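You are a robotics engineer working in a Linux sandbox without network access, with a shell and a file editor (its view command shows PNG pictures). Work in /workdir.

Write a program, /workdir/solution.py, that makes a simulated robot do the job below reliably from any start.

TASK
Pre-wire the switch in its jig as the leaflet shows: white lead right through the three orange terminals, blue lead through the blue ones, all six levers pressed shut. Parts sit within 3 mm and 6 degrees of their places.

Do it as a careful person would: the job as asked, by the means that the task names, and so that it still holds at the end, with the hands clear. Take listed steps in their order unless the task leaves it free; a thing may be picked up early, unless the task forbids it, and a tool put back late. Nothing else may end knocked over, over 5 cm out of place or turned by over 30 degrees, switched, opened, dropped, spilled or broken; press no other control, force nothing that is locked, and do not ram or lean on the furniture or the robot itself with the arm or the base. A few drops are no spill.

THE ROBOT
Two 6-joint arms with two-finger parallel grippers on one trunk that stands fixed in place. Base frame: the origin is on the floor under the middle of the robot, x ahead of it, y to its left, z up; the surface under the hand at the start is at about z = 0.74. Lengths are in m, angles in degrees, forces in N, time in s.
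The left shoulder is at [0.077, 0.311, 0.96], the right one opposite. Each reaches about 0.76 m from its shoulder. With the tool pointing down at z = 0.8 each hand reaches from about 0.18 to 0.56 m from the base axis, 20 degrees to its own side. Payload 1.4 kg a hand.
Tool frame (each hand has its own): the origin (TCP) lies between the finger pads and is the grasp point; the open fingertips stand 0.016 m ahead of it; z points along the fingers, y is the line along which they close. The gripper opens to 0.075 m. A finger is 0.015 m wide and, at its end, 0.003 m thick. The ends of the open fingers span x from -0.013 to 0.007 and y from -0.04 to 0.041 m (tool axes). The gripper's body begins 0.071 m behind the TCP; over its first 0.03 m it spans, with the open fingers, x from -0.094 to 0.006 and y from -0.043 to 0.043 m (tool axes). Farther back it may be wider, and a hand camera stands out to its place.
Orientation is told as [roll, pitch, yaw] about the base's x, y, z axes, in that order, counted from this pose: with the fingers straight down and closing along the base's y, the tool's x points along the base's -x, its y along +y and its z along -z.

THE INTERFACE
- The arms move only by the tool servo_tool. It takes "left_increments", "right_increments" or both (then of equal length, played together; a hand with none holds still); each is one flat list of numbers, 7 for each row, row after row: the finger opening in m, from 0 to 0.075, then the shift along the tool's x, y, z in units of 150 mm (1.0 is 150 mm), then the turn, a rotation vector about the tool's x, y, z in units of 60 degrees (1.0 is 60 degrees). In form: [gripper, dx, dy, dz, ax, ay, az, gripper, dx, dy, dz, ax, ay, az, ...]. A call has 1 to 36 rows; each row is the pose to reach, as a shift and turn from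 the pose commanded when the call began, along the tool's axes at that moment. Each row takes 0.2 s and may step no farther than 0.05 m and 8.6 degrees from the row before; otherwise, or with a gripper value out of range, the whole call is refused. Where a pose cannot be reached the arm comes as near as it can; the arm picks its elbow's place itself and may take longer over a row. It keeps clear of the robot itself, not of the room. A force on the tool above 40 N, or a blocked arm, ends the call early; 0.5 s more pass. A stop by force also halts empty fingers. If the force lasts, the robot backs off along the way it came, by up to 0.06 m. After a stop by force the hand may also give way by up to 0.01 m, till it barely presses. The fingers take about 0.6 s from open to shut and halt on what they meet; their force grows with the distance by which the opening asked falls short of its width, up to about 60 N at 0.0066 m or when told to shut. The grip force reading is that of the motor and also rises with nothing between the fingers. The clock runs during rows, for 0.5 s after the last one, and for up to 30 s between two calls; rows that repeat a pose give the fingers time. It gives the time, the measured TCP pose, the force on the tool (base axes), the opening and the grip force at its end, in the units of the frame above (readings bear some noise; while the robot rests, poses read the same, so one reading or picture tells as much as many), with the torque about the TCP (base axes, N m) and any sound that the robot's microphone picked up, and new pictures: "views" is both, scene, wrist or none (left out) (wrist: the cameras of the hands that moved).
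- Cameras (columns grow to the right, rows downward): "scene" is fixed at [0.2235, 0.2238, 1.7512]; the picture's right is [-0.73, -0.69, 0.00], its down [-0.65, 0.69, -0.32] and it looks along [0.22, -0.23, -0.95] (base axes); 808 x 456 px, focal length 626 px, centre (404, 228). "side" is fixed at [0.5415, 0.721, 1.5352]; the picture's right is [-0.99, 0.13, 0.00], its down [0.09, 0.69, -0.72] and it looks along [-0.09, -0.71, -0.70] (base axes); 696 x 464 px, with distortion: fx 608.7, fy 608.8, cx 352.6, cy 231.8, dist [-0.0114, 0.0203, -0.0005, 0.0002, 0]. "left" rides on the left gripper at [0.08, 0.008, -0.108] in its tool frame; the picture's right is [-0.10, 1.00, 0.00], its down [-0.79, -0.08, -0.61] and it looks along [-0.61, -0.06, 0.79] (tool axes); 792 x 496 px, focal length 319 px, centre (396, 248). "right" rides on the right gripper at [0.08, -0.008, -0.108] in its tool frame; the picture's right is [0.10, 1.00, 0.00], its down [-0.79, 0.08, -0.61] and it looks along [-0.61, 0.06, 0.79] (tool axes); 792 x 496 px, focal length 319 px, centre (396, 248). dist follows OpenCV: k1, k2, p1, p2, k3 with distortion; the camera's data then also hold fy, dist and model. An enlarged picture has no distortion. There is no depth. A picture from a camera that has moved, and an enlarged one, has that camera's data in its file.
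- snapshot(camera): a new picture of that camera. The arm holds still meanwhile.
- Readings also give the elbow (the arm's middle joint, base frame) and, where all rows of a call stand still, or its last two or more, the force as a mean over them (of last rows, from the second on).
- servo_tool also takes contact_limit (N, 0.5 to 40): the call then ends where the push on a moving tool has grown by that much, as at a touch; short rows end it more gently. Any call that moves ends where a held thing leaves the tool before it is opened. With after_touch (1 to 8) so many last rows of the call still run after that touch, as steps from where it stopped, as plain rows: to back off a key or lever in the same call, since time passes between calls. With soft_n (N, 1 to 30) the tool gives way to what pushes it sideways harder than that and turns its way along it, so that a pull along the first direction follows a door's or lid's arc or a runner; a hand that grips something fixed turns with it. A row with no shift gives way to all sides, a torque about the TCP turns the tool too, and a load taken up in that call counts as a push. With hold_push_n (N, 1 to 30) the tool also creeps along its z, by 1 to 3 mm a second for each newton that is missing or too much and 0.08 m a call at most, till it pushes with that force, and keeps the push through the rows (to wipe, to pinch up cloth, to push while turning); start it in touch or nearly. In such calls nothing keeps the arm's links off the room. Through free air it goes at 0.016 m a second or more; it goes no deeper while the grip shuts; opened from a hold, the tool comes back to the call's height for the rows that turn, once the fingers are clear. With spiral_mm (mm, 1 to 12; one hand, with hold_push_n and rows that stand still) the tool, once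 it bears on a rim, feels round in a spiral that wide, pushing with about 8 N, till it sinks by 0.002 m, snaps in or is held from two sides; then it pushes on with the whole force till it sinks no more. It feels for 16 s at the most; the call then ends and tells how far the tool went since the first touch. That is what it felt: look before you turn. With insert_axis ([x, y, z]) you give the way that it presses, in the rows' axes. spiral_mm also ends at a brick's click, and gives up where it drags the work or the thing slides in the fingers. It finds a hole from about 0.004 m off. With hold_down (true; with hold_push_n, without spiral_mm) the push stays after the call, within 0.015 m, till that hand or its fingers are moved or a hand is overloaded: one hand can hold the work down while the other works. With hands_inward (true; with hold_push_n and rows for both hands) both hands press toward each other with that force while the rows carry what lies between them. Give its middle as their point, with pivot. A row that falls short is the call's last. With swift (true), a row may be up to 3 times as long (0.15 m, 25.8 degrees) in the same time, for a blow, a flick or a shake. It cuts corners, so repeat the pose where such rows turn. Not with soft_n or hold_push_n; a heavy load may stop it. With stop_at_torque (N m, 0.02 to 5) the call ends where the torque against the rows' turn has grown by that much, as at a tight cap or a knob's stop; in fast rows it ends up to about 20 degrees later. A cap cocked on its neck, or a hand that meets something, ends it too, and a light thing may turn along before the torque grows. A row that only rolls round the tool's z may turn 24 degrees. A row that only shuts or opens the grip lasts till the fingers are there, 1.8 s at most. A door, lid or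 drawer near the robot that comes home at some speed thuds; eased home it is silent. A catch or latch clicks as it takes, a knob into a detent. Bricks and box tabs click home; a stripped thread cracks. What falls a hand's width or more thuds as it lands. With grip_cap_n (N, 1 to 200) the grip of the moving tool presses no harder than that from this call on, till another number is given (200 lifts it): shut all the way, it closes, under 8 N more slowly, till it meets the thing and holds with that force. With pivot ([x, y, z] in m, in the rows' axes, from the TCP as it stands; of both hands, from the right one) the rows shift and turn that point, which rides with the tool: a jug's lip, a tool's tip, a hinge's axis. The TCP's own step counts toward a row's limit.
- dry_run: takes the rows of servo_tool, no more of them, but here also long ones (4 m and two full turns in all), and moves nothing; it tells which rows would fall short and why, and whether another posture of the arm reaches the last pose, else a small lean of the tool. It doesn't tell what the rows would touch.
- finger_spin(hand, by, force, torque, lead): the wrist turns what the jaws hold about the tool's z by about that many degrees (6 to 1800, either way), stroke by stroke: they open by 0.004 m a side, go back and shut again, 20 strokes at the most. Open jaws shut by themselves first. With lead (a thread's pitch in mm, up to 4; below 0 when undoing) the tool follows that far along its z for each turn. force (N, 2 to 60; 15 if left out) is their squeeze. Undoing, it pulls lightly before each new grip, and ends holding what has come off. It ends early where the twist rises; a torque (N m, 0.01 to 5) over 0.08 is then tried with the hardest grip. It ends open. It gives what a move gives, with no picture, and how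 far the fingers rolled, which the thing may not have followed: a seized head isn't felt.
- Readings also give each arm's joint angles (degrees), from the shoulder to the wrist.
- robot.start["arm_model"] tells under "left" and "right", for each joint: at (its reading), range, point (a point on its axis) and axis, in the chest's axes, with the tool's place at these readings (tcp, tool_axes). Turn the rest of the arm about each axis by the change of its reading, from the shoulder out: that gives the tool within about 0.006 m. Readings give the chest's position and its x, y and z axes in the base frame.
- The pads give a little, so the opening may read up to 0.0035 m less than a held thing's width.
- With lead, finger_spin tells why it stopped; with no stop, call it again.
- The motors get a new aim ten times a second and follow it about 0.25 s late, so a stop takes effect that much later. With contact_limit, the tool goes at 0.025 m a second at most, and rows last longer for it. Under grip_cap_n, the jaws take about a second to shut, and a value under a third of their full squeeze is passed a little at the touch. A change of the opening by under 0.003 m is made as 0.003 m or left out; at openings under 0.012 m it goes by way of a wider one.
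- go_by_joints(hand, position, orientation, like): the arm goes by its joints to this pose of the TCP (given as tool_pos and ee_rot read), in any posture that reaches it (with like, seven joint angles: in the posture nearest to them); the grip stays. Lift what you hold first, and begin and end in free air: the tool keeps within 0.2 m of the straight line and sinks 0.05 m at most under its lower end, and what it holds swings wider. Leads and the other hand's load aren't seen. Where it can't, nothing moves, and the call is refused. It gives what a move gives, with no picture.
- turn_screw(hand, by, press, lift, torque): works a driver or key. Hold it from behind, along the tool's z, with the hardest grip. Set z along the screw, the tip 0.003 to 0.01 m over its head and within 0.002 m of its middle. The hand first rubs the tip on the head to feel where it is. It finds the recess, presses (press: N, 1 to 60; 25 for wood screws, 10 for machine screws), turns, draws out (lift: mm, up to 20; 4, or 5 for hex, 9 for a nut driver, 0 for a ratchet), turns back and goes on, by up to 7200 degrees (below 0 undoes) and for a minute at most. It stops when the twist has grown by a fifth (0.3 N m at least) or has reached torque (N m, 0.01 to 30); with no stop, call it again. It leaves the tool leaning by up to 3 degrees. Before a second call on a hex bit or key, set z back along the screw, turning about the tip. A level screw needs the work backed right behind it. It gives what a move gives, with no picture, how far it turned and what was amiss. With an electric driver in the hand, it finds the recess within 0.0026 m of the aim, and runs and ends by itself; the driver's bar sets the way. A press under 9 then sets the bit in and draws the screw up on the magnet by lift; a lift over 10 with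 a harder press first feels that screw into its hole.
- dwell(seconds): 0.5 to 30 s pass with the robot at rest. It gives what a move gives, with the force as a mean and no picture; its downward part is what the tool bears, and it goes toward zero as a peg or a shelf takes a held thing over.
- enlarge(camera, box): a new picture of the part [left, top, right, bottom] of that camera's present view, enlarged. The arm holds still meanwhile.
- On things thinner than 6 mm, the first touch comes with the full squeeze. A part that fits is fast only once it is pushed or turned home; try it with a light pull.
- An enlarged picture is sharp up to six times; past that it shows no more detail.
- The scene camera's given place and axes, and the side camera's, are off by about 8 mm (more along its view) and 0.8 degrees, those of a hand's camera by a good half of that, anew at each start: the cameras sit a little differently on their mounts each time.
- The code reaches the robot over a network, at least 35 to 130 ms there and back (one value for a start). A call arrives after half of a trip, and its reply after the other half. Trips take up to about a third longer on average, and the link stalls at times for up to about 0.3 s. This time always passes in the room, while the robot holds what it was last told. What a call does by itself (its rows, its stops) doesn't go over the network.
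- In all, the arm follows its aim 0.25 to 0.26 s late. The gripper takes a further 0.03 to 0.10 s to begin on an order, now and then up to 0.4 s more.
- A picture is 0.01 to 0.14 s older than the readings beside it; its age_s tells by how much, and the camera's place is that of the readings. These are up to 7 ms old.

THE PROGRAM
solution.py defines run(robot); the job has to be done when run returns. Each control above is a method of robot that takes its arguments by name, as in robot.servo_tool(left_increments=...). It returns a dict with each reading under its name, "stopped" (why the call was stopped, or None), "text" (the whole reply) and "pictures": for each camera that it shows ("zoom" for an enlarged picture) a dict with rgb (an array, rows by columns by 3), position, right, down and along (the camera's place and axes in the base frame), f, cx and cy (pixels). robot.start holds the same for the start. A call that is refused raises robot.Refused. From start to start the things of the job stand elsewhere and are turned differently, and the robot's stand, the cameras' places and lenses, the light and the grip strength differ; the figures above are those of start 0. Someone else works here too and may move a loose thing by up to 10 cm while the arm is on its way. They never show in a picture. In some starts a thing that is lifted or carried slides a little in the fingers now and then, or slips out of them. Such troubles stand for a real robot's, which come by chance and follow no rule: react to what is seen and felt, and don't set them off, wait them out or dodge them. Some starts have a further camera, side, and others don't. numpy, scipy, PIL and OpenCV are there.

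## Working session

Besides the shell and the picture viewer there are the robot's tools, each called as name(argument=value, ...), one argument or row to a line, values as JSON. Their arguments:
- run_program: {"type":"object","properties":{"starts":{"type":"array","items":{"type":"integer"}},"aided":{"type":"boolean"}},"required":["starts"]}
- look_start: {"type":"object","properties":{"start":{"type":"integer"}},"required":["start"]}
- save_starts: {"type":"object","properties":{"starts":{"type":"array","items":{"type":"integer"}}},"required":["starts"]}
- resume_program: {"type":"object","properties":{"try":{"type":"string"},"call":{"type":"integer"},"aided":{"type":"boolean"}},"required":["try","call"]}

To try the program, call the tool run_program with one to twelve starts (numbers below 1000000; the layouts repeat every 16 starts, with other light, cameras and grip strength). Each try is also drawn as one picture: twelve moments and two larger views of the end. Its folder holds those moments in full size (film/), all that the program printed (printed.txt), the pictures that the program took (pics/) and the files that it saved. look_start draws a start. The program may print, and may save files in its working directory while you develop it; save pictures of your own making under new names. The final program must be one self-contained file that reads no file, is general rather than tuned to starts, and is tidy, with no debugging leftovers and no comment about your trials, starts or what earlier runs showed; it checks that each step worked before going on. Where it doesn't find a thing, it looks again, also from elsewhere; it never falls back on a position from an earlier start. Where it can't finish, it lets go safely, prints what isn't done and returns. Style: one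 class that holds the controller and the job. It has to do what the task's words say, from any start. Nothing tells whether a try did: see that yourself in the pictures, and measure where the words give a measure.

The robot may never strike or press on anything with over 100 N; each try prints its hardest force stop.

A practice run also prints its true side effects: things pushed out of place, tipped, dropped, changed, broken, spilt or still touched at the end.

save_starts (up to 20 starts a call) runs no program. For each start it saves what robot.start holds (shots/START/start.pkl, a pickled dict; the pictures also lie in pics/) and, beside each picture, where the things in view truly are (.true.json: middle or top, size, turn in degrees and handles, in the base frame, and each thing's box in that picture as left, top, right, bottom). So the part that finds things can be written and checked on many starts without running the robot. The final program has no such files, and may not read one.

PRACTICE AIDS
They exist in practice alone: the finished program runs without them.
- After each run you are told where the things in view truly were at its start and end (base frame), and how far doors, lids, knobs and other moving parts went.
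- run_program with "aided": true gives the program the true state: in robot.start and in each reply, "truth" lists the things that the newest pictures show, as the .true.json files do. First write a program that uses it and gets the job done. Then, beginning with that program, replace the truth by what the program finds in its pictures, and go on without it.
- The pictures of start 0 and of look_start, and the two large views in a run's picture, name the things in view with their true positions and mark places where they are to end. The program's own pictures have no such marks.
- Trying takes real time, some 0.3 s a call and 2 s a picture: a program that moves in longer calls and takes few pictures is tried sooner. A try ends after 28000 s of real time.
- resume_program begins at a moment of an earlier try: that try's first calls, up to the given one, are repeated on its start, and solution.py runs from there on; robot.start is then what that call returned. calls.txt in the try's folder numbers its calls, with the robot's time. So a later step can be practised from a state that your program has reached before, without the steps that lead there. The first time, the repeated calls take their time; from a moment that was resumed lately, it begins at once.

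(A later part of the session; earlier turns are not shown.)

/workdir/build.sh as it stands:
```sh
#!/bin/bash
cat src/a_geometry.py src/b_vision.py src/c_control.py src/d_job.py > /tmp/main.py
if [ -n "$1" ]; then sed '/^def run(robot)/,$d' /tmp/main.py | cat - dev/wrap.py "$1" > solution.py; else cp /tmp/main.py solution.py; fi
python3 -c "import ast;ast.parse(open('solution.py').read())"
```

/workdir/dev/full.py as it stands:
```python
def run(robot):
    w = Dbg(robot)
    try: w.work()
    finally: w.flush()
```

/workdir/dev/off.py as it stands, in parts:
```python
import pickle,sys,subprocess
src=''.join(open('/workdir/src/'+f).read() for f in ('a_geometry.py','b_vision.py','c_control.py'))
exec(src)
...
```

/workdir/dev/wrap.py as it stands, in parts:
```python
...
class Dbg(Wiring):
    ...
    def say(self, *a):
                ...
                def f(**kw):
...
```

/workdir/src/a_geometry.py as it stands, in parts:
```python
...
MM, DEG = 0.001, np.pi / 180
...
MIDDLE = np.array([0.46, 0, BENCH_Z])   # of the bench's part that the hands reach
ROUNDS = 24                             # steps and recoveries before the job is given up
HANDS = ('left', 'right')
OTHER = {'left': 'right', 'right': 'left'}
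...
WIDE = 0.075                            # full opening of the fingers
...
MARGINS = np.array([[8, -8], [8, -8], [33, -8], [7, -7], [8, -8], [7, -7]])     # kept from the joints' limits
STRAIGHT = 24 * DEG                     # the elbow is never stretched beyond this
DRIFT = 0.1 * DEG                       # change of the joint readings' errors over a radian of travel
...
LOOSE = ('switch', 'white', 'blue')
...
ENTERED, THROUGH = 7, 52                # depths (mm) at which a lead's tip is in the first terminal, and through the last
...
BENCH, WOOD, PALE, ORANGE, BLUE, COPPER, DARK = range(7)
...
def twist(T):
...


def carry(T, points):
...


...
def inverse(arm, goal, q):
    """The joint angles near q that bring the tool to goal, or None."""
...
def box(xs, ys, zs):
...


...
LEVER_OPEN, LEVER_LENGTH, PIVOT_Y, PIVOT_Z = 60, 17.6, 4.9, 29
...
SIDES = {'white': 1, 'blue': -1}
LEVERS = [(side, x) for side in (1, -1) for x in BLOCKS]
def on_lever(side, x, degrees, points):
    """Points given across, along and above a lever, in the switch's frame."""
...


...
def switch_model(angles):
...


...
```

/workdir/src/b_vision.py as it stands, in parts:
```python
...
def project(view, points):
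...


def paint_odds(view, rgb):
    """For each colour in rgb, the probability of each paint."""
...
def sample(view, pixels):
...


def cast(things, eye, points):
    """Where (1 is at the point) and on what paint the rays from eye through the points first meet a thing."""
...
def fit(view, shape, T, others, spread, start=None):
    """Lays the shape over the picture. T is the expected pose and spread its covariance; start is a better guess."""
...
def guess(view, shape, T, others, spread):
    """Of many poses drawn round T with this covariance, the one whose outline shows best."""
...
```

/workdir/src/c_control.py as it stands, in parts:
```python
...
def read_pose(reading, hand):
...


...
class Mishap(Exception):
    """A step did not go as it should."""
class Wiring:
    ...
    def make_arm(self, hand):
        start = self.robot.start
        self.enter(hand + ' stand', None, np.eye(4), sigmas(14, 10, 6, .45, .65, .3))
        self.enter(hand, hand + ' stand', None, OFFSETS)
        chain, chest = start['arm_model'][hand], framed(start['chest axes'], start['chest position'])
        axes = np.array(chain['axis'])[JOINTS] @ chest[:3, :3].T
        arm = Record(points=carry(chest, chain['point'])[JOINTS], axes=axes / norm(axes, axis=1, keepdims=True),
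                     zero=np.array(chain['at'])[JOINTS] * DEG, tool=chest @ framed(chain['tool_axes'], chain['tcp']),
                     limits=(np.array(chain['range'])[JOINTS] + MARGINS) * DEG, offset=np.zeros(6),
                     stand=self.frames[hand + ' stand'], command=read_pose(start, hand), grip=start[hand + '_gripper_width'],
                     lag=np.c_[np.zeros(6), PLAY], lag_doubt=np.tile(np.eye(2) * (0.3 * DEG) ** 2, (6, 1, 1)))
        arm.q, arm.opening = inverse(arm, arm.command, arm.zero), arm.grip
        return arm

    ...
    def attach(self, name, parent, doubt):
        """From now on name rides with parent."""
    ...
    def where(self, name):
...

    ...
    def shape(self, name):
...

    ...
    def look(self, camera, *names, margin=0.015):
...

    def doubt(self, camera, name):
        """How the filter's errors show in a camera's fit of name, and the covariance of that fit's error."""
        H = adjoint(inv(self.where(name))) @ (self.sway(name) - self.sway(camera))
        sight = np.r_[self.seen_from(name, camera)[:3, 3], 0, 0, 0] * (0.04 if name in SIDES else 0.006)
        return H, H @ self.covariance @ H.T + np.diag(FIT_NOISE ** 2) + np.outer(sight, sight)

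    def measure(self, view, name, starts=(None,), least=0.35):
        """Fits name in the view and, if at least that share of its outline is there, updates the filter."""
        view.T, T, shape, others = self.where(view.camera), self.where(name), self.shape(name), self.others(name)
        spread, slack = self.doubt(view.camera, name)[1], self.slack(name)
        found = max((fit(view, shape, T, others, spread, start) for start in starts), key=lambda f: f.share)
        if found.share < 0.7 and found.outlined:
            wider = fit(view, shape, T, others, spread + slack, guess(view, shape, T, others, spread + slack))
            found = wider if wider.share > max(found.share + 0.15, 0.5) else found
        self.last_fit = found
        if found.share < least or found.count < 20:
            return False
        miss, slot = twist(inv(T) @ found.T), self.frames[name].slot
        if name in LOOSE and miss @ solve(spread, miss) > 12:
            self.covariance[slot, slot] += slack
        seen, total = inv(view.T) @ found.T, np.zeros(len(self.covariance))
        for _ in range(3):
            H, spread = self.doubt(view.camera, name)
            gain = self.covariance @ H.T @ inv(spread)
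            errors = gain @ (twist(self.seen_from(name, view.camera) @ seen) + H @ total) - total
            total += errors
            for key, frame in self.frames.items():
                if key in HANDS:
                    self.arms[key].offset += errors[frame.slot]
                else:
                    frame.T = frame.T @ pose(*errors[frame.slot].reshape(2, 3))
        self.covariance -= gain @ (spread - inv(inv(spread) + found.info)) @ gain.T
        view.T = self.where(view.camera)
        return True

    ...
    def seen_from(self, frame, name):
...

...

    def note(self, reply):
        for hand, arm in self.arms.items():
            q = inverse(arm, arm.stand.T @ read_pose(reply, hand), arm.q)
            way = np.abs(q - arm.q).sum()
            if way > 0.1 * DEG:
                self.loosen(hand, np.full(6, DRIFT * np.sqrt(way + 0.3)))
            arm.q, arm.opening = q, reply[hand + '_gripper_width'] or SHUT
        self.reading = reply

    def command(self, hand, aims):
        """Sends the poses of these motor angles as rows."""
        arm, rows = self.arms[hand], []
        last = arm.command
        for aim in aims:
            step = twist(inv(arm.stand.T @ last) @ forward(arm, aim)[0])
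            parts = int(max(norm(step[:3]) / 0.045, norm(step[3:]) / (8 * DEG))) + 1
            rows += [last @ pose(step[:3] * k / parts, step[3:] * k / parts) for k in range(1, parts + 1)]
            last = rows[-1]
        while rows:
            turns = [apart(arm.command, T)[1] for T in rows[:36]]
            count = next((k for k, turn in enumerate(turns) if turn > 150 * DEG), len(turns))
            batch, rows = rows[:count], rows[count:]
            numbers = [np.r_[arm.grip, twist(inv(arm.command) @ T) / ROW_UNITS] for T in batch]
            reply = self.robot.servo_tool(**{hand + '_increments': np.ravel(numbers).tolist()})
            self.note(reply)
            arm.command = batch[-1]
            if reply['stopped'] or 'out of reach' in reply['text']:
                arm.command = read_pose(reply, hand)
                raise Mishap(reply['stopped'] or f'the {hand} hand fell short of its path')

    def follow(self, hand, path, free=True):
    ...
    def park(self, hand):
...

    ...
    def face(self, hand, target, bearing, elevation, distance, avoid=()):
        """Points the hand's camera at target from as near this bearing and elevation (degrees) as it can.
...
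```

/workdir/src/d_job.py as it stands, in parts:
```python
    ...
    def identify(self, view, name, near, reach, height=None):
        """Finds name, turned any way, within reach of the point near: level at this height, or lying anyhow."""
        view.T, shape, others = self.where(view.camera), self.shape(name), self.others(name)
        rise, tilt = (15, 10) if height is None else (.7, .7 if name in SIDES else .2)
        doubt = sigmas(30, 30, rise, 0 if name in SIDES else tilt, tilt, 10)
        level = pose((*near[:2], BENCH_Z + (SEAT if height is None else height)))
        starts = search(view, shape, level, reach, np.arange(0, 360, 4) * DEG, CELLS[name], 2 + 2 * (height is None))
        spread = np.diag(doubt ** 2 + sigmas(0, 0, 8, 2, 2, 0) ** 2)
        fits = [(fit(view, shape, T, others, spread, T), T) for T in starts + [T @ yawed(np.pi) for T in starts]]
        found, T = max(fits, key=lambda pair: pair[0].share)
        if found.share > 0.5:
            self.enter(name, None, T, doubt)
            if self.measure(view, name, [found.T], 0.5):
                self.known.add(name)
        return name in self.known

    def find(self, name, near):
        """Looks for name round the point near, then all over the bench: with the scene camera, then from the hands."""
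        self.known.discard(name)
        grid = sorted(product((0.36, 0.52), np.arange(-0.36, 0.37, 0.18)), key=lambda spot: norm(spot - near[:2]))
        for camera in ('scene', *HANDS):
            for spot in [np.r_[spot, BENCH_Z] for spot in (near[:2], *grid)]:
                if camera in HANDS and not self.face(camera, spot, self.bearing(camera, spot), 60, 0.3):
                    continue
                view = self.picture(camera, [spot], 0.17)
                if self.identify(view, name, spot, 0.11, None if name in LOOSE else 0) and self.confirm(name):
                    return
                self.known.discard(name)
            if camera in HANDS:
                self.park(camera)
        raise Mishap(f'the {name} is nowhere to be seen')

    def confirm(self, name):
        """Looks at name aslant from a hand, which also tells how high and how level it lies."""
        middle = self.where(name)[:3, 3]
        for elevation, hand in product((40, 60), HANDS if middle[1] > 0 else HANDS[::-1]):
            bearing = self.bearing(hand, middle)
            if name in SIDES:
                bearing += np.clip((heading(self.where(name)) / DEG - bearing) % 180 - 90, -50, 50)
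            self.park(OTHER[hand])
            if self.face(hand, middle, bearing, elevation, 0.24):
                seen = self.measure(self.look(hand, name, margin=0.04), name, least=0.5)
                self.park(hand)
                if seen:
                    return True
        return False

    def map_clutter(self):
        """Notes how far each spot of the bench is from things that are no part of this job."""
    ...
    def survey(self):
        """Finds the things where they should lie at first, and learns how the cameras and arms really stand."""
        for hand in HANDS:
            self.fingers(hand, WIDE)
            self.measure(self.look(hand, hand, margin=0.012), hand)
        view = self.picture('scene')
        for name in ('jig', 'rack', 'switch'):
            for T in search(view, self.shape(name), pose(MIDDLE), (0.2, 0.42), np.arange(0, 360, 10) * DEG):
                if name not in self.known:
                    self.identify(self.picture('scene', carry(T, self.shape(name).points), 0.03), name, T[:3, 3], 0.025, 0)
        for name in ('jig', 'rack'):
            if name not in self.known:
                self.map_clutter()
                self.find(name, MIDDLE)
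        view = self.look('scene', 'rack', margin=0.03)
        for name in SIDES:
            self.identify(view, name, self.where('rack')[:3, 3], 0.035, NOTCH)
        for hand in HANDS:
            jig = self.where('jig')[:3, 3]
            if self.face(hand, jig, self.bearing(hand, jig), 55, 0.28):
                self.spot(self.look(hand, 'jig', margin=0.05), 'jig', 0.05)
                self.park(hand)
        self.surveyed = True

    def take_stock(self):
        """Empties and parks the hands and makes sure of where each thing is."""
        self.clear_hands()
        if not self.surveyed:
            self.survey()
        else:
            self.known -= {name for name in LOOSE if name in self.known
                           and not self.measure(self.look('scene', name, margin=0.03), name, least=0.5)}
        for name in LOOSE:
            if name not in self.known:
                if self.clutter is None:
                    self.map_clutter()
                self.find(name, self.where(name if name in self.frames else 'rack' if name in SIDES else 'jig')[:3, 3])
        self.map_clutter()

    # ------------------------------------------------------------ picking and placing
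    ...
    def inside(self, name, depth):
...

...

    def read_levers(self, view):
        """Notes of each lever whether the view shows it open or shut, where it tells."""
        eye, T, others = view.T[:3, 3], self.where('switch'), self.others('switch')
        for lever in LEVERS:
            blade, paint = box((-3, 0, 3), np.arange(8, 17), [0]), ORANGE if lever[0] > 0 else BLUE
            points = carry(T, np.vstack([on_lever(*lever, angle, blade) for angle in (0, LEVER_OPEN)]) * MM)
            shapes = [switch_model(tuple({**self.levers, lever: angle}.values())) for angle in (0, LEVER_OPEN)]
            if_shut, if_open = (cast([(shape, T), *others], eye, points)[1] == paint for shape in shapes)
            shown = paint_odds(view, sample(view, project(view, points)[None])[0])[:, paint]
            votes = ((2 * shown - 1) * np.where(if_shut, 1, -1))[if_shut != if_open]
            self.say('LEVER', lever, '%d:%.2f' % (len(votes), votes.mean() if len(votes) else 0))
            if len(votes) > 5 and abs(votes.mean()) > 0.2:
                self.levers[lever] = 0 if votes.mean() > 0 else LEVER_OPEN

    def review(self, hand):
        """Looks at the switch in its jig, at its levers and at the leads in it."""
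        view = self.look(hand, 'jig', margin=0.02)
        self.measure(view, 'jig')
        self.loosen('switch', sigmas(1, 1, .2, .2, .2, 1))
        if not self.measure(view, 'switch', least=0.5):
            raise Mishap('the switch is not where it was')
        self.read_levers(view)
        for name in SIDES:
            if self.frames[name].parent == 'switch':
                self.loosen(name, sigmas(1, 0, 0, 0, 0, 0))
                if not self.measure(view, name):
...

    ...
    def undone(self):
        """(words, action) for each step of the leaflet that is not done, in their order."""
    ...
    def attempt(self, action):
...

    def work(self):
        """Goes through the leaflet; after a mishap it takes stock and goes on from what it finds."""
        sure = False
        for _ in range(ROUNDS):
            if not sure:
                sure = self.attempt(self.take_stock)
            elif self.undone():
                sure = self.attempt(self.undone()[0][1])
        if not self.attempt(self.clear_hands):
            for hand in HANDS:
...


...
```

View /tmp/m.png

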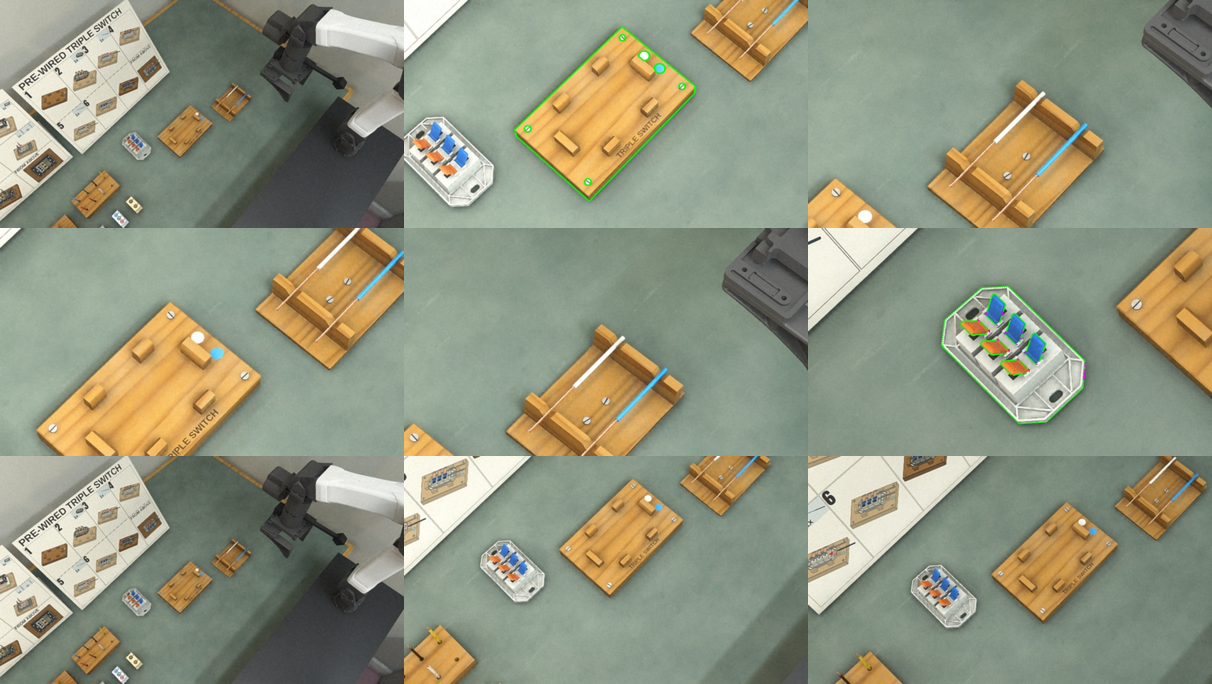

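```bash
cd /workdir && python3 - <<'E'
import re
def sub(f, a, b):
    s=open(f).read(); assert s.count(a)==1, (f,a,s.count(a)); open(f,'w').write(s.replace(a,b))
A,B,C,D=['src/'+n for n in ('a_geometry.py','b_vision.py','c_control.py','d_job.py')]
sub(A,"STRAIGHT = 24 * DEG ","STRAIGHT = 30 * DEG ")
sub(C,"command=read_pose(start, hand), grip=start[hand + '_gripper_width'],","command=read_pose(start, hand), grip=WIDE,")
sub(C,"arm.q, arm.opening = inverse(arm, arm.command, arm.zero), arm.grip","arm.q, arm.opening = inverse(arm, arm.command, arm.zero), start[hand + '_gripper_width']")
sub(C,"""            if reply['stopped'] or 'out of reach' in reply['text']:
                arm.command = read_pose(reply, hand)
                raise Mishap(reply['stopped'] or f'the {hand} hand fell short of its path')
""","""            if reply['stopped']:
                arm.command = read_pose(reply, hand)
                raise Mishap(reply['stopped'])
""")
sub(C,"""        sight = np.r_[self.seen_from(name, camera)[:3, 3], 0, 0, 0] * (0.04 if name in SIDES else 0.006)
""","""        free_lead = name in SIDES and self.frames[name].parent != 'switch'
        sight = np.r_[self.seen_from(name, camera)[:3, 3], 0, 0, 0] * (0.04 if free_lead else 0.006)
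""")
sub(C,"        self.last_fit = found\n","")
sub(C,'''        view.T, T, shape, others = self.where(view.camera), self.where(name), self.shape(name), self.others(name)
        spread, slack = self.doubt(view.camera, name)[1], self.slack(name)
        found = max((fit(view, shape, T, others, spread, start) for start in starts), key=lambda f: f.share)
        if found.share < 0.7 and found.outlined:
            wider = fit(view, shape, T, others, spread + slack, guess(view, shape, T, others, spread + slack))
            found = wider if wider.share > max(found.share + 0.15, 0.5) else found
        if found.share < least or found.count < 20:
            return False
        miss, slot = twist(inv(T) @ found.T), self.frames[name].slot
        if name in LOOSE and miss @ solve(spread, miss) > 12:
            self.covariance[slot, slot] += slack
''','''        found = self.best_fit(view, name, starts)
        if found.share < least or found.count < 20:
            return False
        miss, slot = twist(inv(self.where(name)) @ found.T), self.frames[name].slot
        if name in LOOSE and miss @ solve(self.doubt(view.camera, name)[1], miss) > 12:
            self.covariance[slot, slot] += self.slack(name)
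''')
sub(C,'''    def measure(self, view''','''    def best_fit(self, view, name, starts):
        """Fits name where it is expected and, if that goes poorly, where it may have got to."""
        view.T, T, shape, others = self.where(view.camera), self.where(name), self.shape(name), self.others(name)
        spread = self.doubt(view.camera, name)[1]
        found = max((fit(view, shape, T, others, spread, start) for start in starts), key=lambda f: f.share)
        if found.share < 0.7 and found.outlined:
            spread = spread + self.slack(name)
            wider = fit(view, shape, T, others, spread, guess(view, shape, T, others, spread))
            return wider if wider.share > max(found.share + 0.15, 0.5) else found
        return found

    def measure(self, view''')
sub(D,"rise, tilt = (15, 10) if","rise, tilt = (20, 10) if")
sub(D,'''        """Looks at name aslant from a hand, which also tells how high and how level it lies."""
        middle = self.where(name)[:3, 3]
''','''        """Looks at name aslant from the hands, which also tells how high and how level it lies."""
        middle, sightings = self.where(name)[:3, 3], 0
''')
sub(D,'''            self.park(OTHER[hand])
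            if self.face(hand, middle, bearing, elevation, 0.24):
                seen = self.measure(self.look(hand, name, margin=0.04), name, least=0.5)
                self.park(hand)
                if seen:
                    return True
        return False
''','''            if sightings < 2 and self.face(hand, middle, bearing, elevation, 0.24):
                sightings += self.measure(self.look(hand, name, margin=0.04), name, least=0.5)
                self.park(hand)
        return sightings > 0
''')
sub(D,"self.shape(name).points), 0.03), name, T[:3, 3], 0.025, 0)","self.shape(name).points), 0.06), name, T[:3, 3], 0.06, 0)")
sub(D,'''        if not self.surveyed:
            self.survey()
        else:
            self.known -= {name for name in LOOSE if name in self.known
                           and not self.measure(self.look('scene', name, margin=0.03), name, least=0.5)}
        for name in LOOSE:
            if name not in self.known:
                if self.clutter is None:
                    self.map_clutter()
                self.find(name, self.where(name if name in self.frames else 'rack' if name in SIDES else 'jig')[:3, 3])
        self.map_clutter()
''','''        if not self.surveyed:
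            self.survey()
        for name in LOOSE:
            view = self.look('scene', name, margin=0.03) if name in self.known else None
            if view is None or not self.measure(view, name, least=0.5):
                self.find(name, self.where(name if name in self.frames else 'rack' if name in SIDES else 'jig')[:3, 3])
            elif name == 'switch':
                self.read_levers(view)
            if name in SIDES and self.frames[name].parent != 'switch' and self.inside(name, ENTERED):
                self.attach(name, 'switch', np.zeros(6))
        self.map_clutter()
''')
sub(D,'''                self.map_clutter()
                self.find(name, MIDDLE)
''','''                self.find(name, MIDDLE)
''')
sub(D,'''        self.known.discard(name)
        grid =''','''        self.known.discard(name)
        self.map_clutter()
        grid =''')
s=open(D).read()
a=s.index("    def read_levers"); b=s.index("    def review")
s=s[:a]+'''    def read_levers(self, view):
        """Notes of each lever whether the view shows it open or shut, where it tells."""
        eye, T, others = view.T[:3, 3], self.where('switch'), self.others('switch')
        for lever in LEVERS:
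            blade, paint = box((-3, 0, 3), np.arange(6, 17), [0]), ORANGE if lever[0] > 0 else BLUE
            points = carry(T, np.vstack([on_lever(*lever, angle, blade) for angle in (0, LEVER_OPEN)]) * MM)
            shapes = [switch_model(tuple({**self.levers, lever: angle}.values())) for angle in (0, LEVER_OPEN)]
            if_shut, if_open = (cast([(shape, T), *others], eye, points)[1] == paint for shape in shapes)
            rgb = sample(view, project(view, points)[None])[0]
            hues, shown = np.diff(np.log(rgb + 4)), paint_odds(view, rgb)[:, paint] > 0.5
            if (if_shut & if_open).any():
                shown |= norm(hues - np.median(hues[if_shut & if_open], 0), axis=1) < 0.25
            votes = (shown == if_shut)[if_shut != if_open]
            if len(votes) > 5 and not 0.5 < votes.mean() < 0.75:
                self.levers[lever] = 0 if votes.mean() > 0.5 else LEVER_OPEN

'''+s[b:]
a=s.index("        sure = False\n"); b=s.index("        if not self.attempt(self.clear_hands)")
s=s[:a]+'''        for _ in range(ROUNDS):
            if self.attempt(self.take_stock):
                if not self.undone():
                    return
                self.attempt(self.undone()[0][1])
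'''+s[b:]
s=s.replace('"""Goes through the leaflet; after a mishap it takes stock and goes on from what it finds."""','"""Goes through the leaflet; after each step or mishap it takes stock and goes on from what it finds."""')
open(D,'w').write(s)
sub(A,"ROUNDS = 24 ","ROUNDS = 18 ")
W='dev/wrap.py'
sub(W,"    def note(self, reply):","""    def best_fit(self, *a):
        self.last_fit = super().best_fit(*a); return self.last_fit
    def read_levers(self, view):
        super().read_levers(view); t = self.truth
        tr = [t.get('%s %s terminal lever' % ({19.5: 'first', 0: 'second', -19.5: 'third'}[x], 'orange' if s > 0 else 'blue'), {}).get('now') for s, x in LEVERS]
        bad = any(a is not None and abs(a - b) > 10 for a, b in zip(tr, self.levers.values()))
        self.say('LEVERS', 'WRONG' if bad else 'ok', view.camera, list(self.levers.values()), tr)
    def note(self, reply):""")
E
grep -n "def undone" -B2 -A32 src/d_job.py
```

```text
434-    # ------------------------------------------------------------ the whole job
435-
436:    def undone(self):
437-        """(words, action) for each step of the leaflet that is not done, in their order."""
438-        steps = [] if 'switch' in self.known and self.seated() else [('seat the switch in the jig', self.seat_switch)]
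439-        for name, side in SIDES.items():
440-            if not (self.known >= {'switch', name} and self.threaded(name)):
441-                steps.append((f'thread the {name} lead', partial(self.thread, name)))
442-            if any(self.levers[side, x] for x in BLOCKS):
443-                steps.append((f'shut the levers on the {name} lead', partial(self.shut_levers, name)))
444-        return steps
445-
446-    def attempt(self, action):
447-        try:
448-            action()
449-        except (Mishap, self.robot.Refused) as mishap:
450-            print('Mishap:', mishap)
451-            return False
452-        return True
453-
454-    def work(self):
455-        """Goes through the leaflet; after each step or mishap it takes stock and goes on from what it finds."""
456-        for _ in range(ROUNDS):
457-            if self.attempt(self.take_stock):
458-                if not self.undone():
459-                    return
460-                self.attempt(self.undone()[0][1])
461-        if not self.attempt(self.clear_hands):
462-            for hand in HANDS:
463-                self.attempt(partial(self.fingers, hand, WIDE))
464-                self.attempt(partial(self.park, hand))
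465-        for words, _ in self.undone():
466-            print('Not done:', words)
467-
468-
```

```bash
cd /workdir && ./build.sh dev/full.py && cat > dev/sum.sh <<'E'
#!/bin/bash
for r in "$@"; do echo "== $r $(tail -1 $r/calls.txt)"; grep -a "MISHAP\|FIND\|FAIL\|WRONG\|FEED False\|detour\|STAGED\|out of reach" $r/dbg.txt | sed 's/ inn .*//' | cut -c1-${W:-130} | head -${N:-14}; done
E
chmod +x dev/sum.sh
```

```text
(no output)
```

run_program(
  starts=[6,10,14,19,101,102,103,104],
  aided=true,
)

```text
start 6: the program ran to its end; ended at 494 s after 296 calls; force stops 0; side effects: none; picture: runs/030_start6/film.png
truly, at the start (base frame, m): lever-terminal switch middle [0.568, 0.193, 0.754], turned 163.0 degrees; white bridge lead middle [0.502, -0.19, 0.765], turned -90.0 degrees; blue bridge lead middle [0.458, -0.19, 0.765], turned -90.0 degrees; grey bell push module middle [0.47, 0.39, 0.757], turned -90.0 degrees; white socket module middle [0.47, 0.335, 0.757], turned -90.0 degrees; cream switch module middle [0.47, 0.28, 0.757], turned -90.0 degrees; red pigtail middle [0.561, 0.384, 0.788], turned -90.0 degrees; brown pigtail middle [0.562, 0.352, 0.788], turned -90.0 degrees; white pigtail middle [0.562, 0.318, 0.788], turned -90.0 degrees; blue pigtail middle [0.597, 0.383, 0.788], turned -90.0 degrees; green pigtail middle [0.597, 0.35, 0.788], turned -90.0 degrees; black pigtail middle [0.598, 0.318, 0.788], turned -90.0 degrees; yellow pigtail middle [0.598, 0.286, 0.788], turned -90.0 degrees; white face plate middle [0.49, 0.705, 0.757], turned -90.0 degrees; first blue terminal lever middle [0.552, 0.207, 0.776], turned to 60.0 degrees (shut 0.0, open 60.0); first orange terminal lever middle [0.546, 0.189,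 0.776], turned to 60.0 degrees (shut 0.0, open 60.0)
truly, at the end (base frame, m): lever-terminal switch middle [0.524, 0.001, 0.772], turned -90.0 degrees; white bridge lead middle [0.535, -0.03, 0.781], turned -91.0 degrees; blue bridge lead middle [0.513, -0.031, 0.781], turned -91.0 degrees; grey bell push module middle [0.47, 0.39, 0.757], turned -90.0 degrees; white socket module middle [0.47, 0.335, 0.757], turned -90.0 degrees; cream switch module middle [0.47, 0.28, 0.757], turned -90.0 degrees; red pigtail middle [0.561, 0.384, 0.788], turned -90.0 degrees; brown pigtail middle [0.562, 0.352, 0.788], turned -90.0 degrees; white pigtail middle [0.562, 0.318, 0.788], turned -90.0 degrees; blue pigtail middle [0.597, 0.383, 0.788], turned -90.0 degrees; green pigtail middle [0.597, 0.35, 0.788], turned -90.0 degrees; white face plate middle [0.49, 0.705, 0.757], turned -90.0 degrees; first blue terminal lever middle [0.511, -0.019, 0.787], turned to 0.0 degrees (shut 0.0, open 60.0); black pigtail middle [0.598, 0.318, 0.788], turned -90.0 degrees; second blue terminal lever middle [0.511, 0.001, 0.787], turned to 0.1 degrees (shut 0.0, open 60.0); first orange terminal lever middle [0.538, -0.019, 0.787], turned to -0.0 degrees (shut 0.0, open 60.0)
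truly, parts that move: first blue terminal lever turns from 0 (shut) to 60 (open) degrees: 60 at the start, 0 to 60 on the way, 0 at the end; first orange terminal lever turns from 0 (shut) to 60 (open) degrees: 60 at the start, 0 to 60 on the way, -0 at the end; second orange terminal lever turns from 0 (shut) to 60 (open) degrees: 60 at the start, 0 to 60 on the way, -0 at the end; third orange terminal lever turns from 0 (shut) to 60 (open) degrees: 60 at the start, 0 to 60 on the way, 0 at the end; second blue terminal lever turns from 0 (shut) to 60 (open) degrees: 60 at the start, 0 to 60 on the way, 0.1 at the end; third blue terminal lever turns from 0 (shut) to 60 (open) degrees: 60 at the start, 0 to 60 on the way, 0.2 at the end

start 10: the program ran to its end; ended at 381 s after 230 calls; force stops 0; side effects: none; picture: runs/030_start10/film.png
truly, at the start (base frame, m): lever-terminal switch middle [0.56, 0.191, 0.754], turned -117.0 degrees; white bridge lead middle [0.452, -0.19, 0.765], turned -90.0 degrees; blue bridge lead middle [0.408, -0.19, 0.765], turned -90.0 degrees; grey bell push module middle [0.42, 0.39, 0.757], turned -90.0 degrees; white socket module middle [0.42, 0.335, 0.757], turned -90.0 degrees; red pigtail middle [0.511, 0.384, 0.788], turned -90.0 degrees; cream switch module middle [0.42, 0.28, 0.757], turned -90.0 degrees; brown pigtail middle [0.512, 0.352, 0.788], turned -90.0 degrees; white pigtail middle [0.512, 0.318, 0.788], turned -90.0 degrees; blue pigtail middle [0.547, 0.384, 0.788], turned -90.0 degrees; green pigtail middle [0.547, 0.35, 0.788], turned -90.0 degrees; black pigtail middle [0.548, 0.318, 0.788], turned -90.0 degrees; yellow pigtail middle [0.548, 0.286, 0.788], turned -90.0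 degrees; white face plate middle [0.44, 0.705, 0.757], turned -90.0 degrees; triple switch leaflet middle [0.676, -0.122, 0.873], turned -87.0 degrees; third blue terminal lever middle [0.56, 0.213, 0.776], turned to 60.0 degrees (shut 0.0, open 60.0)
truly, at the end (base frame, m): lever-terminal switch middle [0.476, 0.001, 0.772], turned -90.0 degrees; white bridge lead middle [0.487, -0.03, 0.781], turned -90.0 degrees; blue bridge lead middle [0.464, -0.032, 0.781], turned -91.0 degrees; grey bell push module middle [0.42, 0.39, 0.757], turned -90.0 degrees; white socket module middle [0.42, 0.335, 0.757], turned -90.0 degrees; cream switch module middle [0.42, 0.28, 0.757], turned -90.0 degrees; red pigtail middle [0.511, 0.384, 0.788], turned -90.0 degrees; brown pigtail middle [0.512, 0.352, 0.788], turned -90.0 degrees; white pigtail middle [0.512, 0.318, 0.788], turned -90.0 degrees; blue pigtail middle [0.547, 0.384, 0.788], turned -90.0 degrees; green pigtail middle [0.547, 0.35, 0.788], turned -90.0 degrees; black pigtail middle [0.548, 0.318, 0.788], turned -90.0 degrees; white face plate middle [0.44, 0.705, 0.757], turned -90.0 degrees; first blue terminal lever middle [0.462, -0.019, 0.787], turned to 0.0 degrees (shut 0.0, open 60.0); yellow pigtail middle [0.548, 0.286, 0.788], turned -90.0 degrees; second blue terminal lever middle [0.462, 0.001, 0.787], turned to 0.0 degrees (shut 0.0, open 60.0)
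truly, parts that move: third blue terminal lever turns from 0 (shut) to 60 (open) degrees: 60 at the start, 0.1 to 60 on the way, 0.1 at the end; second blue terminal lever turns from 0 (shut) to 60 (open) degrees: 60 at the start, 0 to 60 on the way, 0 at the end; first blue terminal lever turns from 0 (shut) to 60 (open) degrees: 60 at the start, 0 to 60 on the way, 0 at the end; first orange terminal lever turns from 0 (shut) to 60 (open) degrees: 60 at the start, 0 to 60 on the way, -0 at the end; second orange terminal lever turns from 0 (shut) to 60 (open) degrees: 60 at the start, 0 to 60 on the way, -0 at the end; third orange terminal lever turns from 0 (shut) to 60 (open) degrees: 60 at the start, 0 to 60 on the way, 0 at the end

start 14: the program ran to its end; ended at 398 s after 254 calls; force stops 0; side effects: none; picture: runs/030_start14/film.png
truly, at the start (base frame, m): lever-terminal switch middle [0.451, 0.183, 0.754], turned 111.0 degrees; white bridge lead middle [0.452, -0.19, 0.765], turned -90.0 degrees; blue bridge lead middle [0.408, -0.19, 0.765], turned -90.0 degrees; grey bell push module middle [0.42, 0.39, 0.757], turned -90.0 degrees; white socket module middle [0.42, 0.335, 0.757], turned -90.0 degrees; red pigtail middle [0.511, 0.384, 0.788], turned -90.0 degrees; cream switch module middle [0.42, 0.28, 0.757], turned -90.0 degrees; brown pigtail middle [0.512, 0.352, 0.788], turned -90.0 degrees; white pigtail middle [0.512, 0.318, 0.788], turned -90.0 degrees; blue pigtail middle [0.547, 0.383, 0.788], turned -90.0 degrees; green pigtail middle [0.547, 0.35, 0.788], turned -90.0 degrees; first orange terminal lever middle [0.435, 0.197, 0.776], turned to 60.0 degrees (shut 0.0, open 60.0); black pigtail middle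 [0.548, 0.318, 0.788], turned -90.0 degrees; first blue terminal lever middle [0.453, 0.204, 0.776], turned to 60.0 degrees (shut 0.0, open 60.0); yellow pigtail middle [0.548, 0.286, 0.788], turned -90.0 degrees; second orange terminal lever middle [0.442, 0.179, 0.776], turned to 60.0 degrees (shut 0.0, open 60.0)
truly, at the end (base frame, m): lever-terminal switch middle [0.475, 0.0, 0.772], turned -91.0 degrees; white bridge lead middle [0.485, -0.03, 0.781], turned -92.0 degrees; blue bridge lead middle [0.463, -0.03, 0.781], turned -92.0 degrees; grey bell push module middle [0.42, 0.39, 0.757], turned -90.0 degrees; white socket module middle [0.42, 0.335, 0.757], turned -90.0 degrees; cream switch module middle [0.42, 0.28, 0.757], turned -90.0 degrees; red pigtail middle [0.511, 0.384, 0.788], turned -90.0 degrees; brown pigtail middle [0.512, 0.352, 0.788], turned -90.0 degrees; white pigtail middle [0.512, 0.318, 0.788], turned -90.0 degrees; blue pigtail middle [0.547, 0.383, 0.788], turned -90.0 degrees; green pigtail middle [0.547, 0.35, 0.788], turned -90.0 degrees; black pigtail middle [0.548, 0.318, 0.788], turned -90.0 degrees; first blue terminal lever middle [0.461, -0.019, 0.787], turned to 0.0 degrees (shut 0.0, open 60.0); white face plate middle [0.44, 0.705, 0.757], turned -90.0 degrees; yellow pigtail middle [0.548, 0.286, 0.788], turned -90.0 degrees; first orange terminal lever middle [0.488, -0.019, 0.787], turned to -0.0 degrees (shut 0.0, open 60.0)
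truly, parts that move: first orange terminal lever turns from 0 (shut) to 60 (open) degrees: 60 at the start, 0 to 60 on the way, -0 at the end; first blue terminal lever turns from 0 (shut) to 60 (open) degrees: 60 at the start, 0 to 60 on the way, 0 at the end; second orange terminal lever turns from 0 (shut) to 60 (open) degrees: 60 at the start, 0 to 60 on the way, -0 at the end; third orange terminal lever turns from 0 (shut) to 60 (open) degrees: 60 at the start, 0 to 60 on the way, 0 at the end; third blue terminal lever turns from 0 (shut) to 60 (open) degrees: 60 at the start, 0.1 to 60 on the way, 0.1 at the end; second blue terminal lever turns from 0 (shut) to 60 (open) degrees: 60 at the start, 0 to 60 on the way, 0 at the end

start 19: the program ran to its end; ended at 429 s after 258 calls; force stops 0; side effects: none; picture: runs/030_start19/film.png
truly, at the start (base frame, m): lever-terminal switch middle [0.497, 0.184, 0.754], turned -147.0 degrees; white bridge lead middle [0.502, -0.19, 0.765], turned -90.0 degrees; blue bridge lead middle [0.458, -0.19, 0.765], turned -90.0 degrees; grey bell push module middle [0.47, 0.39, 0.757], turned -90.0 degrees; white socket module middle [0.47, 0.335, 0.757], turned -90.0 degrees; cream switch module middle [0.47, 0.28, 0.757], turned -90.0 degrees; red pigtail middle [0.561, 0.384, 0.788], turned -90.0 degrees; brown pigtail middle [0.562, 0.352, 0.788], turned -90.0 degrees; white pigtail middle [0.562, 0.318, 0.788], turned -90.0 degrees; blue pigtail middle [0.597, 0.383, 0.788], turned -90.0 degrees; first blue terminal lever middle [0.475, 0.182, 0.776], turned to 60.0 degrees (shut 0.0, open 60.0); green pigtail middle [0.597, 0.35, 0.788], turned -90.0 degrees; second blue terminal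 lever middle [0.492, 0.192, 0.776], turned to 60.0 degrees (shut 0.0, open 60.0); third blue terminal lever middle [0.508, 0.203, 0.776], turned to 60.0 degrees (shut 0.0, open 60.0); black pigtail middle [0.598, 0.318, 0.788], turned -90.0 degrees; first orange terminal lever middle [0.486, 0.166, 0.776], turned to 60.0 degrees (shut 0.0, open 60.0)
truly, at the end (base frame, m): lever-terminal switch middle [0.525, 0.0, 0.772], turned -89.0 degrees; white bridge lead middle [0.536, -0.031, 0.781], turned -90.0 degrees; blue bridge lead middle [0.514, -0.031, 0.781], turned -90.0 degrees; grey bell push module middle [0.47, 0.39, 0.757], turned -90.0 degrees; white socket module middle [0.47, 0.335, 0.757], turned -90.0 degrees; cream switch module middle [0.47, 0.28, 0.757], turned -90.0 degrees; red pigtail middle [0.561, 0.384, 0.788], turned -90.0 degrees; brown pigtail middle [0.562, 0.352, 0.788], turned -90.0 degrees; white pigtail middle [0.562, 0.318, 0.788], turned -90.0 degrees; blue pigtail middle [0.597, 0.383, 0.788], turned -90.0 degrees; green pigtail middle [0.597, 0.35, 0.788], turned -90.0 degrees; white face plate middle [0.49, 0.705, 0.757], turned -90.0 degrees; first blue terminal lever middle [0.512, -0.02, 0.787], turned to 0.0 degrees (shut 0.0, open 60.0); black pigtail middle [0.598, 0.318, 0.788], turned -90.0 degrees; second blue terminal lever middle [0.511, -0.001, 0.787], turned to 0.0 degrees (shut 0.0, open 60.0); yellow pigtail middle [0.598, 0.286, 0.788], turned -90.0 degrees
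truly, parts that move: first blue terminal lever turns from 0 (shut) to 60 (open) degrees: 60 at the start, 0 to 60 on the way, 0 at the end; second blue terminal lever turns from 0 (shut) to 60 (open) degrees: 60 at the start, 0 to 60 on the way, 0 at the end; third blue terminal lever turns from 0 (shut) to 60 (open) degrees: 60 at the start, 0 to 60 on the way, 0 at the end; first orange terminal lever turns from 0 (shut) to 60 (open) degrees: 60 at the start, 0 to 60 on the way, -0 at the end; second orange terminal lever turns from 0 (shut) to 60 (open) degrees: 60 at the start, 0 to 60 on the way, -0 at the end; third orange terminal lever turns from 0 (shut) to 60 (open) degrees: 60 at the start, 0 to 60 on the way, 0 at the end

start 101: the program ran to its end; ended at 483 s after 292 calls; force stops 0; side effects: none; picture: runs/030_start101/film.png
truly, at the start (base frame, m): lever-terminal switch middle [0.423, 0.184, 0.754], turned 98.0 degrees; white bridge lead middle [0.452, -0.19, 0.765], turned -90.0 degrees; blue bridge lead middle [0.408, -0.19, 0.765], turned -90.0 degrees; grey bell push module middle [0.42, 0.39, 0.757], turned -90.0 degrees; white socket module middle [0.42, 0.335, 0.757], turned -90.0 degrees; red pigtail middle [0.511, 0.384, 0.788], turned -90.0 degrees; cream switch module middle [0.42, 0.28, 0.757], turned -90.0 degrees; brown pigtail middle [0.512, 0.352, 0.788], turned -90.0 degrees; white pigtail middle [0.512, 0.318, 0.788], turned -90.0 degrees; blue pigtail middle [0.547, 0.383, 0.788], turned -90.0 degrees; first orange terminal lever middle [0.411, 0.202, 0.776], turned to 60.0 degrees (shut 0.0, open 60.0); green pigtail middle [0.547, 0.35, 0.788], turned -90.0 degrees; first blue terminal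 lever middle [0.43, 0.205, 0.776], turned to 60.0 degrees (shut 0.0, open 60.0); black pigtail middle [0.548, 0.318, 0.788], turned -90.0 degrees; second orange terminal lever middle [0.414, 0.183, 0.776], turned to 60.0 degrees (shut 0.0, open 60.0); second blue terminal lever middle [0.432, 0.185, 0.776], turned to 60.0 degrees (shut 0.0, open 60.0)
truly, at the end (base frame, m): lever-terminal switch middle [0.475, 0.001, 0.772], turned -90.0 degrees; white bridge lead middle [0.486, -0.03, 0.781], turned -90.0 degrees; blue bridge lead middle [0.464, -0.03, 0.781], turned -91.0 degrees; grey bell push module middle [0.42, 0.39, 0.757], turned -90.0 degrees; white socket module middle [0.42, 0.335, 0.757], turned -90.0 degrees; cream switch module middle [0.42, 0.28, 0.757], turned -90.0 degrees; red pigtail middle [0.511, 0.384, 0.788], turned -90.0 degrees; brown pigtail middle [0.512, 0.352, 0.788], turned -90.0 degrees; white pigtail middle [0.512, 0.318, 0.788], turned -90.0 degrees; blue pigtail middle [0.547, 0.383, 0.788], turned -90.0 degrees; green pigtail middle [0.547, 0.35, 0.788], turned -90.0 degrees; black pigtail middle [0.548, 0.318, 0.788], turned -90.0 degrees; white face plate middle [0.44, 0.705, 0.757], turned -90.0 degrees; first blue terminal lever middle [0.462, -0.019, 0.787], turned to 0.0 degrees (shut 0.0, open 60.0); yellow pigtail middle [0.548, 0.286, 0.788], turned -90.0 degrees; second blue terminal lever middle [0.462, 0.001, 0.787], turned to 0.0 degrees (shut 0.0, open 60.0)
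truly, parts that move: first orange terminal lever turns from 0 (shut) to 60 (open) degrees: 60 at the start, 0 to 60 on the way, -0 at the end; first blue terminal lever turns from 0 (shut) to 60 (open) degrees: 60 at the start, 0 to 60 on the way, 0 at the end; second orange terminal lever turns from 0 (shut) to 60 (open) degrees: 60 at the start, 0 to 60 on the way, -0 at the end; second blue terminal lever turns from 0 (shut) to 60 (open) degrees: 60 at the start, 0 to 60 on the way, 0 at the end; third orange terminal lever turns from 0 (shut) to 60 (open) degrees: 60 at the start, 0 to 60 on the way, -0 at the end; third blue terminal lever turns from 0 (shut) to 60 (open) degrees: 60 at the start, 0 to 60 on the way, 0 at the end
Mishap: stopped in row 13 (right hand): the held thing left the tool; the commanded pose is now the measured one

start 102: the program ran to its end; ended at 566 s after 333 calls; force stops 0; side effects: none; picture: runs/030_start102/film.png
truly, at the start (base frame, m): lever-terminal switch middle [0.568, 0.193, 0.754], turned 163.0 degrees; white bridge lead middle [0.502, -0.19, 0.765], turned -90.0 degrees; blue bridge lead middle [0.458, -0.19, 0.765], turned -90.0 degrees; grey bell push module middle [0.47, 0.39, 0.757], turned -90.0 degrees; white socket module middle [0.47, 0.335, 0.757], turned -90.0 degrees; cream switch module middle [0.47, 0.28, 0.757], turned -90.0 degrees; red pigtail middle [0.561, 0.384, 0.788], turned -90.0 degrees; brown pigtail middle [0.562, 0.352, 0.788], turned -90.0 degrees; white pigtail middle [0.562, 0.318, 0.788], turned -90.0 degrees; blue pigtail middle [0.597, 0.383, 0.788], turned -90.0 degrees; green pigtail middle [0.597, 0.35, 0.788], turned -90.0 degrees; black pigtail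 middle [0.598, 0.318, 0.788], turned -90.0 degrees; yellow pigtail middle [0.598, 0.286, 0.788], turned -90.0 degrees; first blue terminal lever middle [0.552, 0.207, 0.776], turned to 60.0 degrees (shut 0.0, open 60.0); white face plate middle [0.49, 0.705, 0.757], turned -90.0 degrees; first orange terminal lever middle [0.546, 0.189, 0.776], turned to 60.0 degrees (shut 0.0, open 60.0)
truly, at the end (base frame, m): lever-terminal switch middle [0.524, 0.001, 0.772], turned -90.0 degrees; white bridge lead middle [0.535, -0.031, 0.781], turned -90.0 degrees; blue bridge lead middle [0.513, -0.03, 0.781], turned -91.0 degrees; grey bell push module middle [0.47, 0.39, 0.757], turned -90.0 degrees; white socket module middle [0.47, 0.335, 0.757], turned -90.0 degrees; cream switch module middle [0.47, 0.28, 0.757], turned -90.0 degrees; red pigtail middle [0.561, 0.384, 0.788], turned -90.0 degrees; brown pigtail middle [0.562, 0.352, 0.788], turned -90.0 degrees; white pigtail middle [0.562, 0.318, 0.788], turned -90.0 degrees; blue pigtail middle [0.597, 0.383, 0.788], turned -90.0 degrees; green pigtail middle [0.597, 0.35, 0.788], turned -90.0 degrees; white face plate middle [0.49, 0.705, 0.757], turned -90.0 degrees; first blue terminal lever middle [0.511, -0.019, 0.787], turned to 0.0 degrees (shut 0.0, open 60.0); black pigtail middle [0.598, 0.318, 0.788], turned -90.0 degrees; second blue terminal lever middle [0.511, 0.001, 0.787], turned to 0.0 degrees (shut 0.0, open 60.0); yellow pigtail middle [0.598, 0.286, 0.788], turned -90.0 degrees
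truly, parts that move: first blue terminal lever turns from 0 (shut) to 60 (open) degrees: 60 at the start, 0 to 60 on the way, 0 at the end; first orange terminal lever turns from 0 (shut) to 60 (open) degrees: 60 at the start, 0 to 60 on the way, -0 at the end; second orange terminal lever turns from 0 (shut) to 60 (open) degrees: 60 at the start, 0 to 60 on the way, -0 at the end; third orange terminal lever turns from 0 (shut) to 60 (open) degrees: 60 at the start, 0 to 60 on the way, 0 at the end; second blue terminal lever turns from 0 (shut) to 60 (open) degrees: 60 at the start, 0 to 60 on the way, 0 at the end; third blue terminal lever turns from 0 (shut) to 60 (open) degrees: 60 at the start, 0 to 60 on the way, 0.2 at the end

start 103: the program ran to its end; ended at 584 s after 351 calls; force stops 0; side effects: none; picture: runs/030_start103/film.png
truly, at the start (base frame, m): lever-terminal switch middle [0.509, 0.111, 0.754], turned 69.0 degrees; white bridge lead middle [0.502, -0.24, 0.765], turned -90.0 degrees; blue bridge lead middle [0.458, -0.24, 0.765], turned -90.0 degrees; grey bell push module middle [0.47, 0.34, 0.757], turned -90.0 degrees; white socket module middle [0.47, 0.285, 0.757], turned -90.0 degrees; red pigtail middle [0.561, 0.334, 0.788], turned -90.0 degrees; cream switch module middle [0.47, 0.23, 0.757], turned -90.0 degrees; brown pigtail middle [0.562, 0.302, 0.788], turned -90.0 degrees; white pigtail middle [0.562, 0.268, 0.788], turned -90.0 degrees; blue pigtail middle [0.597, 0.333, 0.788], turned -90.0 degrees; white face plate middle [0.49, 0.655, 0.757], turned -90.0 degrees; green pigtail middle [0.597, 0.3, 0.788], turned -90.0 degrees; black pigtail middle [0.598, 0.268, 0.788], turned -90.0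 degrees; yellow pigtail middle [0.598, 0.236, 0.788], turned -90.0 degrees; first orange terminal lever middle [0.507, 0.133, 0.776], turned to 60.0 degrees (shut 0.0, open 60.0); second orange terminal lever middle [0.5, 0.114, 0.776], turned to 60.0 degrees (shut 0.0, open 60.0)
truly, at the end (base frame, m): lever-terminal switch middle [0.525, -0.049, 0.772], turned -90.0 degrees; white bridge lead middle [0.537, -0.081, 0.781], turned -89.0 degrees; blue bridge lead middle [0.514, -0.08, 0.781], turned -91.0 degrees; grey bell push module middle [0.47, 0.34, 0.757], turned -90.0 degrees; white socket module middle [0.47, 0.285, 0.757], turned -90.0 degrees; cream switch module middle [0.47, 0.23, 0.757], turned -90.0 degrees; red pigtail middle [0.561, 0.334, 0.788], turned -90.0 degrees; white face plate middle [0.49, 0.655, 0.757], turned -90.0 degrees; first blue terminal lever middle [0.512, -0.069, 0.787], turned to 0.0 degrees (shut 0.0, open 60.0); brown pigtail middle [0.562, 0.302, 0.788], turned -90.0 degrees; second blue terminal lever middle [0.512, -0.049, 0.787], turned to 0.0 degrees (shut 0.0, open 60.0); first orange terminal lever middle [0.539, -0.069, 0.787], turned to -0.0 degrees (shut 0.0, open 60.0); white pigtail middle [0.562, 0.268, 0.788], turned -90.0 degrees; third blue terminal lever middle [0.512, -0.03, 0.787], turned to 0.0 degrees (shut 0.0, open 60.0); blue pigtail middle [0.597, 0.333, 0.788], turned -90.0 degrees; second orange terminal lever middle [0.539, -0.049, 0.787], turned to -0.0 degrees (shut 0.0, open 60.0)
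truly, parts that move: first orange terminal lever turns from 0 (shut) to 60 (open) degrees: 60 at the start, 0 to 60 on the way, -0 at the end; second orange terminal lever turns from 0 (shut) to 60 (open) degrees: 60 at the start, 0 to 60 on the way, -0 at the end; third blue terminal lever turns from 0 (shut) to 60 (open) degrees: 60 at the start, 0 to 60 on the way, 0 at the end; third orange terminal lever turns from 0 (shut) to 60 (open) degrees: 60 at the start, 0 to 60 on the way, 0 at the end; second blue terminal lever turns from 0 (shut) to 60 (open) degrees: 60 at the start, 0 to 60 on the way, 0 at the end; first blue terminal lever turns from 0 (shut) to 60 (open) degrees: 60 at the start, 0 to 60 on the way, 0 at the end

start 104: the program ran to its end; ended at 390 s after 247 calls; force stops 0; side effects: none; picture: runs/030_start104/film.png
truly, at the start (base frame, m): lever-terminal switch middle [0.496, 0.293, 0.754], turned 73.0 degrees; white bridge lead middle [0.502, -0.09, 0.765], turned -90.0 degrees; blue bridge lead middle [0.458, -0.09, 0.765], turned -90.0 degrees; grey bell push module middle [0.47, 0.49, 0.757], turned -90.0 degrees; white socket module middle [0.47, 0.435, 0.757], turned -90.0 degrees; cream switch module middle [0.47, 0.38, 0.757], turned -90.0 degrees; first orange terminal lever middle [0.493, 0.315, 0.776], turned to 60.0 degrees (shut 0.0, open 60.0); second orange terminal lever middle [0.487, 0.296, 0.776], turned to 60.0 degrees (shut 0.0, open 60.0); red pigtail middle [0.561, 0.484, 0.788], turned -90.0 degrees; brown pigtail middle [0.562, 0.452, 0.788], turned -90.0 degrees; third orange terminal lever middle [0.482, 0.277, 0.776], turned to 60.0 degrees (shut 0.0, open 60.0); white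 pigtail middle [0.562, 0.418, 0.788], turned -90.0 degrees; first blue terminal lever middle [0.511, 0.309, 0.776], turned to 60.0 degrees (shut 0.0, open 60.0); second blue terminal lever middle [0.505, 0.29, 0.776], turned to 60.0 degrees (shut 0.0, open 60.0); third blue terminal lever middle [0.5, 0.272, 0.776], turned to 60.0 degrees (shut 0.0, open 60.0); blue pigtail middle [0.597, 0.483, 0.788], turned -90.0 degrees
truly, at the end (base frame, m): lever-terminal switch middle [0.525, 0.101, 0.772], turned -90.0 degrees; white bridge lead middle [0.535, 0.07, 0.781], turned -91.0 degrees; blue bridge lead middle [0.514, 0.07, 0.781], turned -91.0 degrees; white socket module middle [0.47, 0.435, 0.757], turned -90.0 degrees; grey bell push module middle [0.47, 0.49, 0.757], turned -90.0 degrees; cream switch module middle [0.47, 0.38, 0.757], turned -90.0 degrees; brown pigtail middle [0.562, 0.452, 0.788], turned -90.0 degrees; red pigtail middle [0.561, 0.484, 0.788], turned -90.0 degrees; white pigtail middle [0.562, 0.418, 0.788], turned -90.0 degrees; black pigtail middle [0.598, 0.418, 0.788], turned -90.0 degrees; yellow pigtail middle [0.598, 0.386, 0.788], turned -90.0 degrees
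truly, parts that move: first orange terminal lever turns from 0 (shut) to 60 (open) degrees: 60 at the start, 0 to 60 on the way, -0 at the end; second orange terminal lever turns from 0 (shut) to 60 (open) degrees: 60 at the start, 0 to 60 on the way, -0 at the end; third orange terminal lever turns from 0 (shut) to 60 (open) degrees: 60 at the start, 0 to 60 on the way, -0 at the end; first blue terminal lever turns from 0 (shut) to 60 (open) degrees: 60 at the start, 0 to 60 on the way, 0 at the end; second blue terminal lever turns from 0 (shut) to 60 (open) degrees: 60 at the start, 0 to 60 on the way, 0 at the end; third blue terminal lever turns from 0 (shut) to 60 (open) degrees: 60 at the start, 0 to 60 on the way, 0 at the end
Mishap: the white lead cannot be seen in the hand
Mishap: the blue lead cannot be seen in the hand
```

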